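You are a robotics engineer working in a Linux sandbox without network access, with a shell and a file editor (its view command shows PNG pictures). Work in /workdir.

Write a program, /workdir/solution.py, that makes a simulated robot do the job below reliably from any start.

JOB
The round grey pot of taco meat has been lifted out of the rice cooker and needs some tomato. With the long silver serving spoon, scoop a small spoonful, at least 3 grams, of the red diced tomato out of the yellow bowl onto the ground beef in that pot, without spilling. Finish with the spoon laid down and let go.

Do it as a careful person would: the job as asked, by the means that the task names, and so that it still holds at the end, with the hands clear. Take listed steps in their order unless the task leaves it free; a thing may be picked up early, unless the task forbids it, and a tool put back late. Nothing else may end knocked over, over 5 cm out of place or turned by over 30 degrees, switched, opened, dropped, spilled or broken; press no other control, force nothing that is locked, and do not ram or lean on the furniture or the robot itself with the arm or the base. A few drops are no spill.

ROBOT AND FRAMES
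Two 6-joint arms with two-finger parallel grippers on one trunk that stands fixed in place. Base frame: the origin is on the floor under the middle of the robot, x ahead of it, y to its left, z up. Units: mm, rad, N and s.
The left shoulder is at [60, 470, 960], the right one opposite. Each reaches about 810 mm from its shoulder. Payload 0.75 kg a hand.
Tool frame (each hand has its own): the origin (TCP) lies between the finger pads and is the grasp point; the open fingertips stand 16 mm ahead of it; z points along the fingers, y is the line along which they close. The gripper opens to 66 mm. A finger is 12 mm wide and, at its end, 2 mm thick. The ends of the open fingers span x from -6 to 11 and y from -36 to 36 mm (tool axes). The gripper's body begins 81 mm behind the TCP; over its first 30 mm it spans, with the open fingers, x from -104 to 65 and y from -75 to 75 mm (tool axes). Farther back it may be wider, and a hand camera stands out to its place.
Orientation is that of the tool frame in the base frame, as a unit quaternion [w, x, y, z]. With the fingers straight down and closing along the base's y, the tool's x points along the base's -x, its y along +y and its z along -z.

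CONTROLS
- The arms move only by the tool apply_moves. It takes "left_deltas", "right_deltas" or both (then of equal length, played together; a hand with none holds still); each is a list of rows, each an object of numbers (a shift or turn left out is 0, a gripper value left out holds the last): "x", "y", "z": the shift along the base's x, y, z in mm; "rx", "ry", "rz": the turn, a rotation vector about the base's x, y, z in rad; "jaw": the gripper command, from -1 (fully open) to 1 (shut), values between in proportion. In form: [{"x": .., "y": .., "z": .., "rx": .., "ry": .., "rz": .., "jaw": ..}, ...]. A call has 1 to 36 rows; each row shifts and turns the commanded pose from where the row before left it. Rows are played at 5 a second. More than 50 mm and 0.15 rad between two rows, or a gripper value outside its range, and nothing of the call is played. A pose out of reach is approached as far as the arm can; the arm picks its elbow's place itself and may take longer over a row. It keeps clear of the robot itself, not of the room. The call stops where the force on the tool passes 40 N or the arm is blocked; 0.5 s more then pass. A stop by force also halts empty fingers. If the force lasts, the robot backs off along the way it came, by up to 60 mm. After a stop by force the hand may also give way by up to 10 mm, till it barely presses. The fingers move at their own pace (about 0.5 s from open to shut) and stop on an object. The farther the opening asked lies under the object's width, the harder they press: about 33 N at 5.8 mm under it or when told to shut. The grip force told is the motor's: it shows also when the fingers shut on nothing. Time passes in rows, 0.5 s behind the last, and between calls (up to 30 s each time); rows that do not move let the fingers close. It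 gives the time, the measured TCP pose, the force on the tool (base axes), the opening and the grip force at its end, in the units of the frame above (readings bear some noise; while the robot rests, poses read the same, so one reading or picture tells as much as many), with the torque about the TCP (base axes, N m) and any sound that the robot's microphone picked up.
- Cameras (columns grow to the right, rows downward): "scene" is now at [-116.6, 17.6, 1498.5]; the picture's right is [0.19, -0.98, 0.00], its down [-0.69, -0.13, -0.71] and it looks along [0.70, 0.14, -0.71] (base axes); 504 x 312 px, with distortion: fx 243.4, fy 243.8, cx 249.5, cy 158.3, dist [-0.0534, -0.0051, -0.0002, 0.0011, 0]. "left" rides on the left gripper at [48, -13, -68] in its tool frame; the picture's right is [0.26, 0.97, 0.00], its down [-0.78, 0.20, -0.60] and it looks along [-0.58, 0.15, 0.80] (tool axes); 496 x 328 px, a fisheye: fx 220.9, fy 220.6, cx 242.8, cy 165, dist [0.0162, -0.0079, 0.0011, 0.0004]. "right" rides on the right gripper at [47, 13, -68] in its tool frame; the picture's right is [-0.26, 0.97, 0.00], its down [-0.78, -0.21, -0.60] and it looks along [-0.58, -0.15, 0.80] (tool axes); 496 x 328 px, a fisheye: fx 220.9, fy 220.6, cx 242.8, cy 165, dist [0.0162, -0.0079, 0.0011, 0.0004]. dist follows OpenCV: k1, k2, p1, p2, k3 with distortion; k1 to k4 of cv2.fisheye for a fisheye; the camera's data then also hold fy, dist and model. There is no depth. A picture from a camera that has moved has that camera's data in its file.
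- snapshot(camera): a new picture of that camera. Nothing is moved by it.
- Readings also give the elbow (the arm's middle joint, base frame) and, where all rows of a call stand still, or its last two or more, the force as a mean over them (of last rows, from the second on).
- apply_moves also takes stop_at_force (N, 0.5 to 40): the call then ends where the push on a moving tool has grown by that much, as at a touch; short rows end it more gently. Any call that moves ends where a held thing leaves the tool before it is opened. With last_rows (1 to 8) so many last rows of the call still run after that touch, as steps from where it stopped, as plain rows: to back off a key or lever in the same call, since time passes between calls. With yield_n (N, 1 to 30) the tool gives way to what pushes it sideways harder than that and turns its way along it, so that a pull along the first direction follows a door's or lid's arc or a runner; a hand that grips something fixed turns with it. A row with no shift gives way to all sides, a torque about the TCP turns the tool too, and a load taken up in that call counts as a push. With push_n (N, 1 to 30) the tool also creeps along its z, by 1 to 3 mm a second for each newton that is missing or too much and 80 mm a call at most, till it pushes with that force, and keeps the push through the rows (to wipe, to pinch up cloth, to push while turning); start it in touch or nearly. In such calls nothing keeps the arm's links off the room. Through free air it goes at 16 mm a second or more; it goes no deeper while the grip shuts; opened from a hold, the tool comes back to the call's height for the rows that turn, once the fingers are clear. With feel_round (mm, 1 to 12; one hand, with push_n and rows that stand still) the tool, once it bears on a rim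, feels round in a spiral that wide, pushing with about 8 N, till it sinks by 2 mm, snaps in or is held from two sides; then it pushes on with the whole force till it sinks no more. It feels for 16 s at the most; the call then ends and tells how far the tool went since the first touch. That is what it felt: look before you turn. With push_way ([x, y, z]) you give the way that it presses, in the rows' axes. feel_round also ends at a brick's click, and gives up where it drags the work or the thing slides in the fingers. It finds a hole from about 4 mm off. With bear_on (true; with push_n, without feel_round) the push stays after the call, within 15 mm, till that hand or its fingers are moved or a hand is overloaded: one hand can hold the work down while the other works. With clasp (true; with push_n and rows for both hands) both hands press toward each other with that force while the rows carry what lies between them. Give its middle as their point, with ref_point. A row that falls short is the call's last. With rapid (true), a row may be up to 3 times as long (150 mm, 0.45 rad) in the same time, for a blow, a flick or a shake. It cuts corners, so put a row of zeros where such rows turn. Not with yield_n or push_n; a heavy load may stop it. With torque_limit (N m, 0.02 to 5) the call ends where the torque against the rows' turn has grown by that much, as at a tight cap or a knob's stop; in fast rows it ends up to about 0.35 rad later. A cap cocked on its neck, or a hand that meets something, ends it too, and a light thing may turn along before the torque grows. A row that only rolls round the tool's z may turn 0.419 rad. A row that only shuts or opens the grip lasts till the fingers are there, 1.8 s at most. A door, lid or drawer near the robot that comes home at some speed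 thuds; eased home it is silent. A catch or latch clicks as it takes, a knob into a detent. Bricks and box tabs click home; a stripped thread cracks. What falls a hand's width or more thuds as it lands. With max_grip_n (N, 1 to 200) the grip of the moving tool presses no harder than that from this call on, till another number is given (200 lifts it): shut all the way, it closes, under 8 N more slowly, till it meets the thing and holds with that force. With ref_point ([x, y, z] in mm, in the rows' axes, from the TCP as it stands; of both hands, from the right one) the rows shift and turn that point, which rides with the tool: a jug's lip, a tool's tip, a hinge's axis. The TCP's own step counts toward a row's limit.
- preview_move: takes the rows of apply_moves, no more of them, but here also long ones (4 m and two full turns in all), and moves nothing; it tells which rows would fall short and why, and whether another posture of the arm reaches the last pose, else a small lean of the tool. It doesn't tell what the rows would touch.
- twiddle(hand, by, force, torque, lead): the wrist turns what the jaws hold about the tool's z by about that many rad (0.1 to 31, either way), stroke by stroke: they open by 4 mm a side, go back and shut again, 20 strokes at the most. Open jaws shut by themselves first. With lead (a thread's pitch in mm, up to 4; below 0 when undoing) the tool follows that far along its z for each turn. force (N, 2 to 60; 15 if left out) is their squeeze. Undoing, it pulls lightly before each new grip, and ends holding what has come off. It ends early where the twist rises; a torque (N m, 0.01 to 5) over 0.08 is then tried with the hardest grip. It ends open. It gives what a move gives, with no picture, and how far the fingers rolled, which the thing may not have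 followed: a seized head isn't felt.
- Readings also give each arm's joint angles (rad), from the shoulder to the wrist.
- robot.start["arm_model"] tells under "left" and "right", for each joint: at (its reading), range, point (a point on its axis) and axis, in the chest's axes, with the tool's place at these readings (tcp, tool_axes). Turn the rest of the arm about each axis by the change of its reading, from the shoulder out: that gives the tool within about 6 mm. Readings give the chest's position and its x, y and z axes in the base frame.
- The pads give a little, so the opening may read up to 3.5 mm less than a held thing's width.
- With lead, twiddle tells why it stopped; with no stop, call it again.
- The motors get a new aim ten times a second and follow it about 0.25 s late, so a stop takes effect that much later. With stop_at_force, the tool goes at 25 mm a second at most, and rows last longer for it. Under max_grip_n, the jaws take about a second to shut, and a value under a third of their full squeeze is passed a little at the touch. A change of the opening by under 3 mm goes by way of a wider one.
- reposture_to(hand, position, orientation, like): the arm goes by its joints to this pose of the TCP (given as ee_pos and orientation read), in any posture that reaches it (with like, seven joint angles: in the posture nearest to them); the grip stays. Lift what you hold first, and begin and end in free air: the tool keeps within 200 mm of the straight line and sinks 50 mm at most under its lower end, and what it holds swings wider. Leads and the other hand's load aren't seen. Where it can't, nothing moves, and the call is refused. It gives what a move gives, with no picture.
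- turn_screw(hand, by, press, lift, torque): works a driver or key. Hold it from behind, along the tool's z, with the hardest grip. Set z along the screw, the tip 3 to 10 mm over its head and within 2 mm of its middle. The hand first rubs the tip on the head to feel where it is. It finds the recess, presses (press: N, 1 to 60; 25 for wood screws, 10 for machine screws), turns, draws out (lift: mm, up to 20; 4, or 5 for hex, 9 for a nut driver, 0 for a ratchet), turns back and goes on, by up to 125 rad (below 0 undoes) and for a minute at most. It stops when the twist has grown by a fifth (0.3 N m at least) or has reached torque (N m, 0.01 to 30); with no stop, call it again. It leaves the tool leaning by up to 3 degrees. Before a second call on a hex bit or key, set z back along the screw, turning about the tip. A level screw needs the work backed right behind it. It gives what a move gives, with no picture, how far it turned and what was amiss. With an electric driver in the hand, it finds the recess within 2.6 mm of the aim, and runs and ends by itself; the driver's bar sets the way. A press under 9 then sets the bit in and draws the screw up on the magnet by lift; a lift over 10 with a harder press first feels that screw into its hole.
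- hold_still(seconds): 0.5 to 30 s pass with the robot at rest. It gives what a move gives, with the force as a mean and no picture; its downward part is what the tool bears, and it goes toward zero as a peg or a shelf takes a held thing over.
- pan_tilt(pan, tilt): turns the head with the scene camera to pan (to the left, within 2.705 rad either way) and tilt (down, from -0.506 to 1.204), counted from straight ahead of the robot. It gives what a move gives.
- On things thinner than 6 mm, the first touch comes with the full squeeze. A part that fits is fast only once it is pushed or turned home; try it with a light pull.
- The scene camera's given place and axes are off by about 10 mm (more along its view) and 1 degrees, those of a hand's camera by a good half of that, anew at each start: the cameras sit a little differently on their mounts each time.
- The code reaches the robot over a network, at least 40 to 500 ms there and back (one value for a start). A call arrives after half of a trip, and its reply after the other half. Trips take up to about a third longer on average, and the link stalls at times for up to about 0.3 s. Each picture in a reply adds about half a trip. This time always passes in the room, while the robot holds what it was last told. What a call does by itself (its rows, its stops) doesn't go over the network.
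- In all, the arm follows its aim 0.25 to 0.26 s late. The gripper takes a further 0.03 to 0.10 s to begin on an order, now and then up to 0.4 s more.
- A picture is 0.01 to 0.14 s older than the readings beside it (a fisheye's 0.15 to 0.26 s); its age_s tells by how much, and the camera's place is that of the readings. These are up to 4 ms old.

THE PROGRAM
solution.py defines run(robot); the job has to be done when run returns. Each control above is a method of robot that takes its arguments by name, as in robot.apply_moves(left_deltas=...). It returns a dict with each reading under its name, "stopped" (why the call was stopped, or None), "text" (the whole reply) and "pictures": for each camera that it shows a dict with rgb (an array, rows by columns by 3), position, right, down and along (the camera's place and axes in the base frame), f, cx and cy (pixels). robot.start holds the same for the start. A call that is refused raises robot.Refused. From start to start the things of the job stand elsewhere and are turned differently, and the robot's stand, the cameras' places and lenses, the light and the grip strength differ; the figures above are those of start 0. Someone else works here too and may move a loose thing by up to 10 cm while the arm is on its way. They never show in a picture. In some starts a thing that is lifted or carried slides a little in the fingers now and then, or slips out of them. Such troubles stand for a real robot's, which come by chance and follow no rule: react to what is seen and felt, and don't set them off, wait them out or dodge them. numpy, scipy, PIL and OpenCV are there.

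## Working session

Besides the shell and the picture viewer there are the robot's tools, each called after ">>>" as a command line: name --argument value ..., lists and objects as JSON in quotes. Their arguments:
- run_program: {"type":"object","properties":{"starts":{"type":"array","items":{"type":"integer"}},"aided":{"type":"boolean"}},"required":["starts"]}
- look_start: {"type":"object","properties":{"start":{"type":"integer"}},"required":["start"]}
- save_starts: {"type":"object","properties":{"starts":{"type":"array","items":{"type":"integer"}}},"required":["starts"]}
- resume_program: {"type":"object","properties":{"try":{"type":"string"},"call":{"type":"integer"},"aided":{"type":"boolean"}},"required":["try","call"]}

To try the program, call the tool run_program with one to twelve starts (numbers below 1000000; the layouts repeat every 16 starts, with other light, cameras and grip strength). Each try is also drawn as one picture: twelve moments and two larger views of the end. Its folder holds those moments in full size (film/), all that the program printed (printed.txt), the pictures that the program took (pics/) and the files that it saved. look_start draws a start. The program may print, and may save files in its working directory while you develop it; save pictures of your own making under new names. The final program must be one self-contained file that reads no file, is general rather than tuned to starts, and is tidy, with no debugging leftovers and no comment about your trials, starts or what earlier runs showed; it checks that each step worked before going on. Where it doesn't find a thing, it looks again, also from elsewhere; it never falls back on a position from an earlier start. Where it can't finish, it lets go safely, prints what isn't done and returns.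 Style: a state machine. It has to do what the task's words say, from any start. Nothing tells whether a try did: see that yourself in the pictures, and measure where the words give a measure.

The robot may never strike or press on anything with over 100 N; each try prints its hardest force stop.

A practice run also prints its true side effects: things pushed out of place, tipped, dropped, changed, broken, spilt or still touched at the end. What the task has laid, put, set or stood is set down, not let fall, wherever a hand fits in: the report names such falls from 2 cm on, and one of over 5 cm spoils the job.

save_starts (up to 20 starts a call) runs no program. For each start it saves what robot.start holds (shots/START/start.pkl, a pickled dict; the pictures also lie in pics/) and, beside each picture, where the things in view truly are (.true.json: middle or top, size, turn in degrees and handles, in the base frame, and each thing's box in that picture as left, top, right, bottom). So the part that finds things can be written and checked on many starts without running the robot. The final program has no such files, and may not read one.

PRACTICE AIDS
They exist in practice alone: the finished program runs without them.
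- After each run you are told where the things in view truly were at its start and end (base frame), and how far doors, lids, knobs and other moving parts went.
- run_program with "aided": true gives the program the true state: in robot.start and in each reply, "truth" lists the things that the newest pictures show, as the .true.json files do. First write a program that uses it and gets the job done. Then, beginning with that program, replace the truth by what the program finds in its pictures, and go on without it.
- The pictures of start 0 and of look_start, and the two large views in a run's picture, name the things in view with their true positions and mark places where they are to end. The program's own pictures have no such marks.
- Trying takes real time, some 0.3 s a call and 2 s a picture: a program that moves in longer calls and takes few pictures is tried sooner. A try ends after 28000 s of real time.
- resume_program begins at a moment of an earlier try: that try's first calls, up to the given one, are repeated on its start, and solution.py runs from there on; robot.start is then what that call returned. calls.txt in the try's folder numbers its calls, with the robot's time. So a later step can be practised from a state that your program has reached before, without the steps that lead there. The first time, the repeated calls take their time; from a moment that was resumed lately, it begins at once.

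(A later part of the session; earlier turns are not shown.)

View /workdir/my/v_a.png

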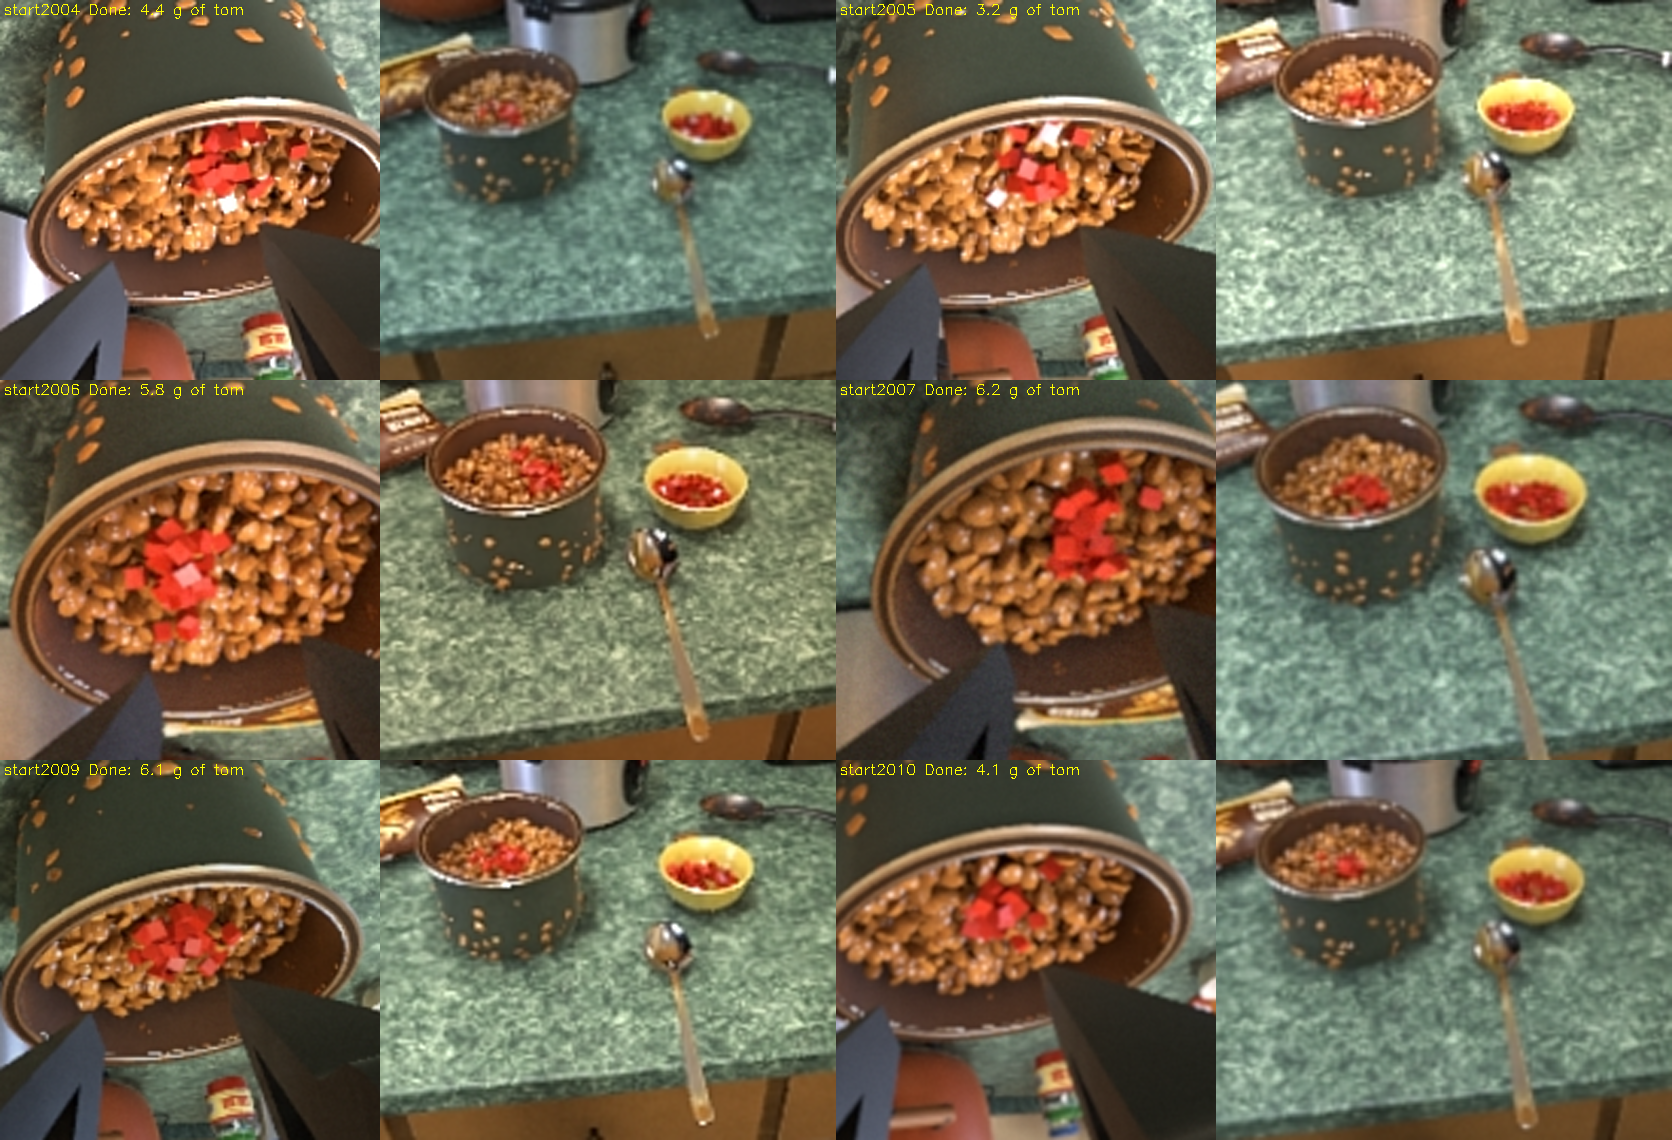

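View /workdir/my/v_b.png

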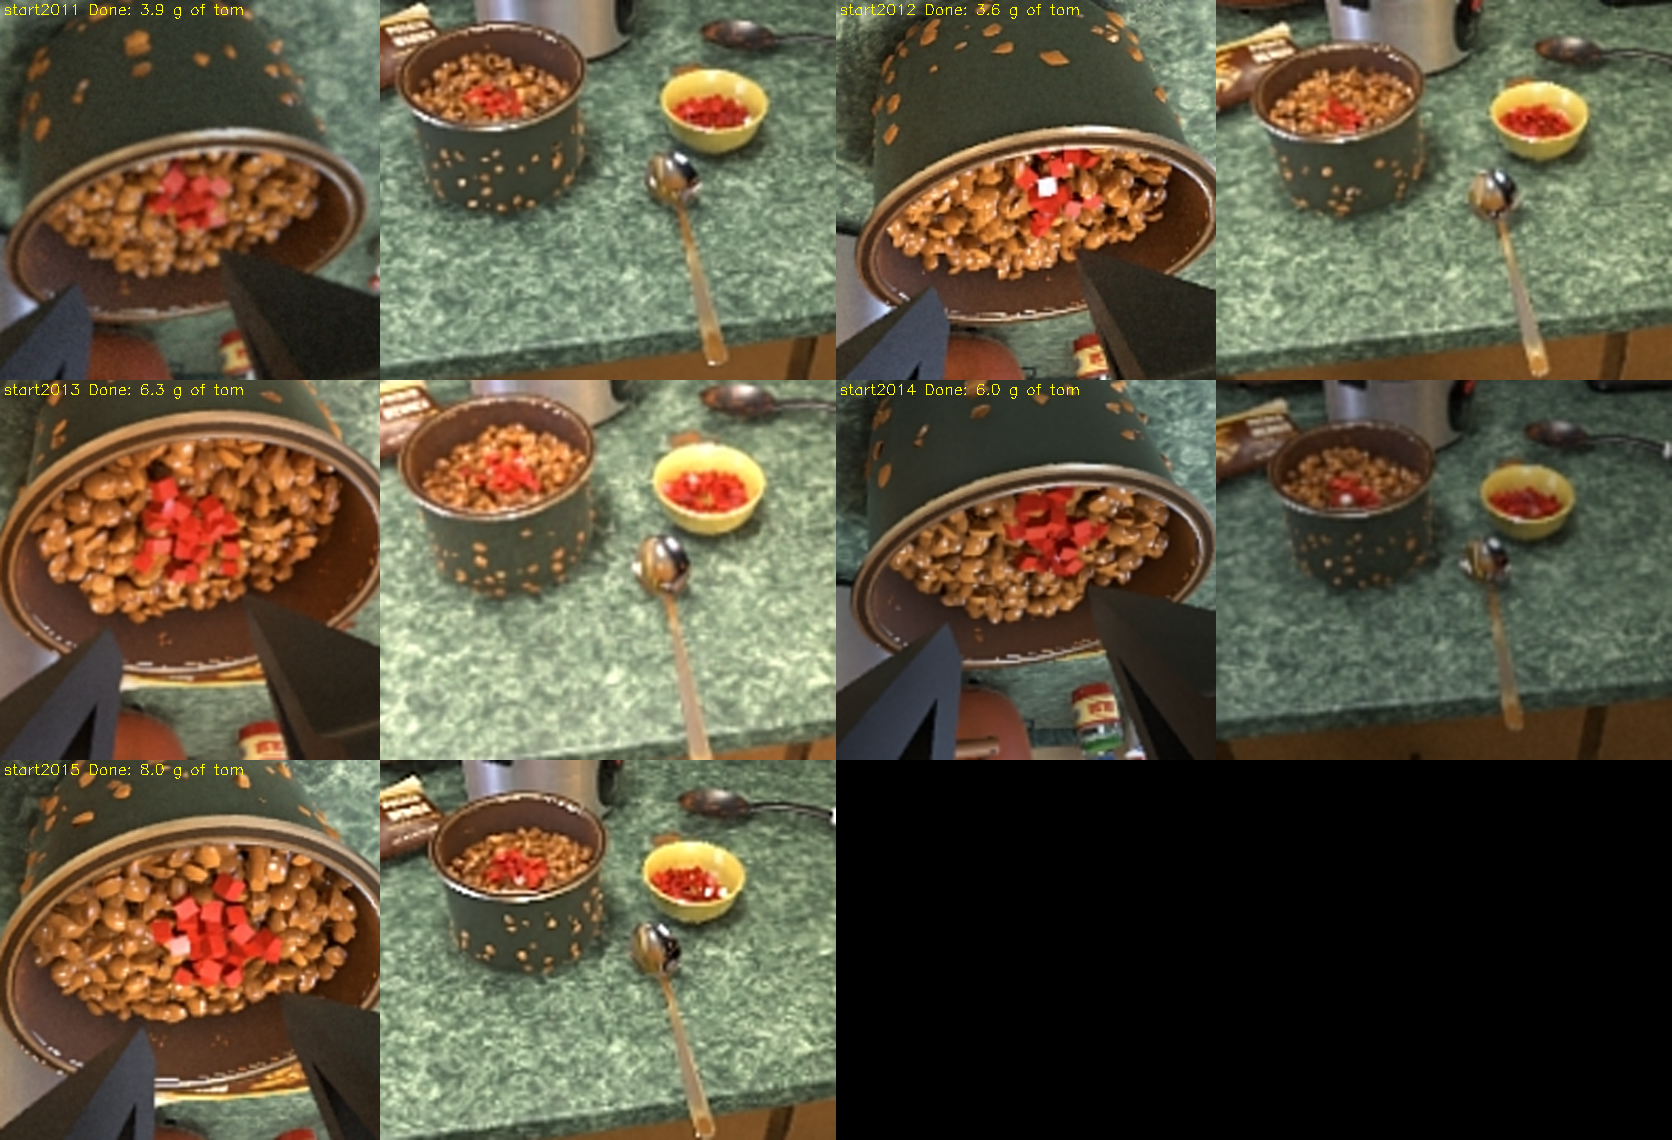

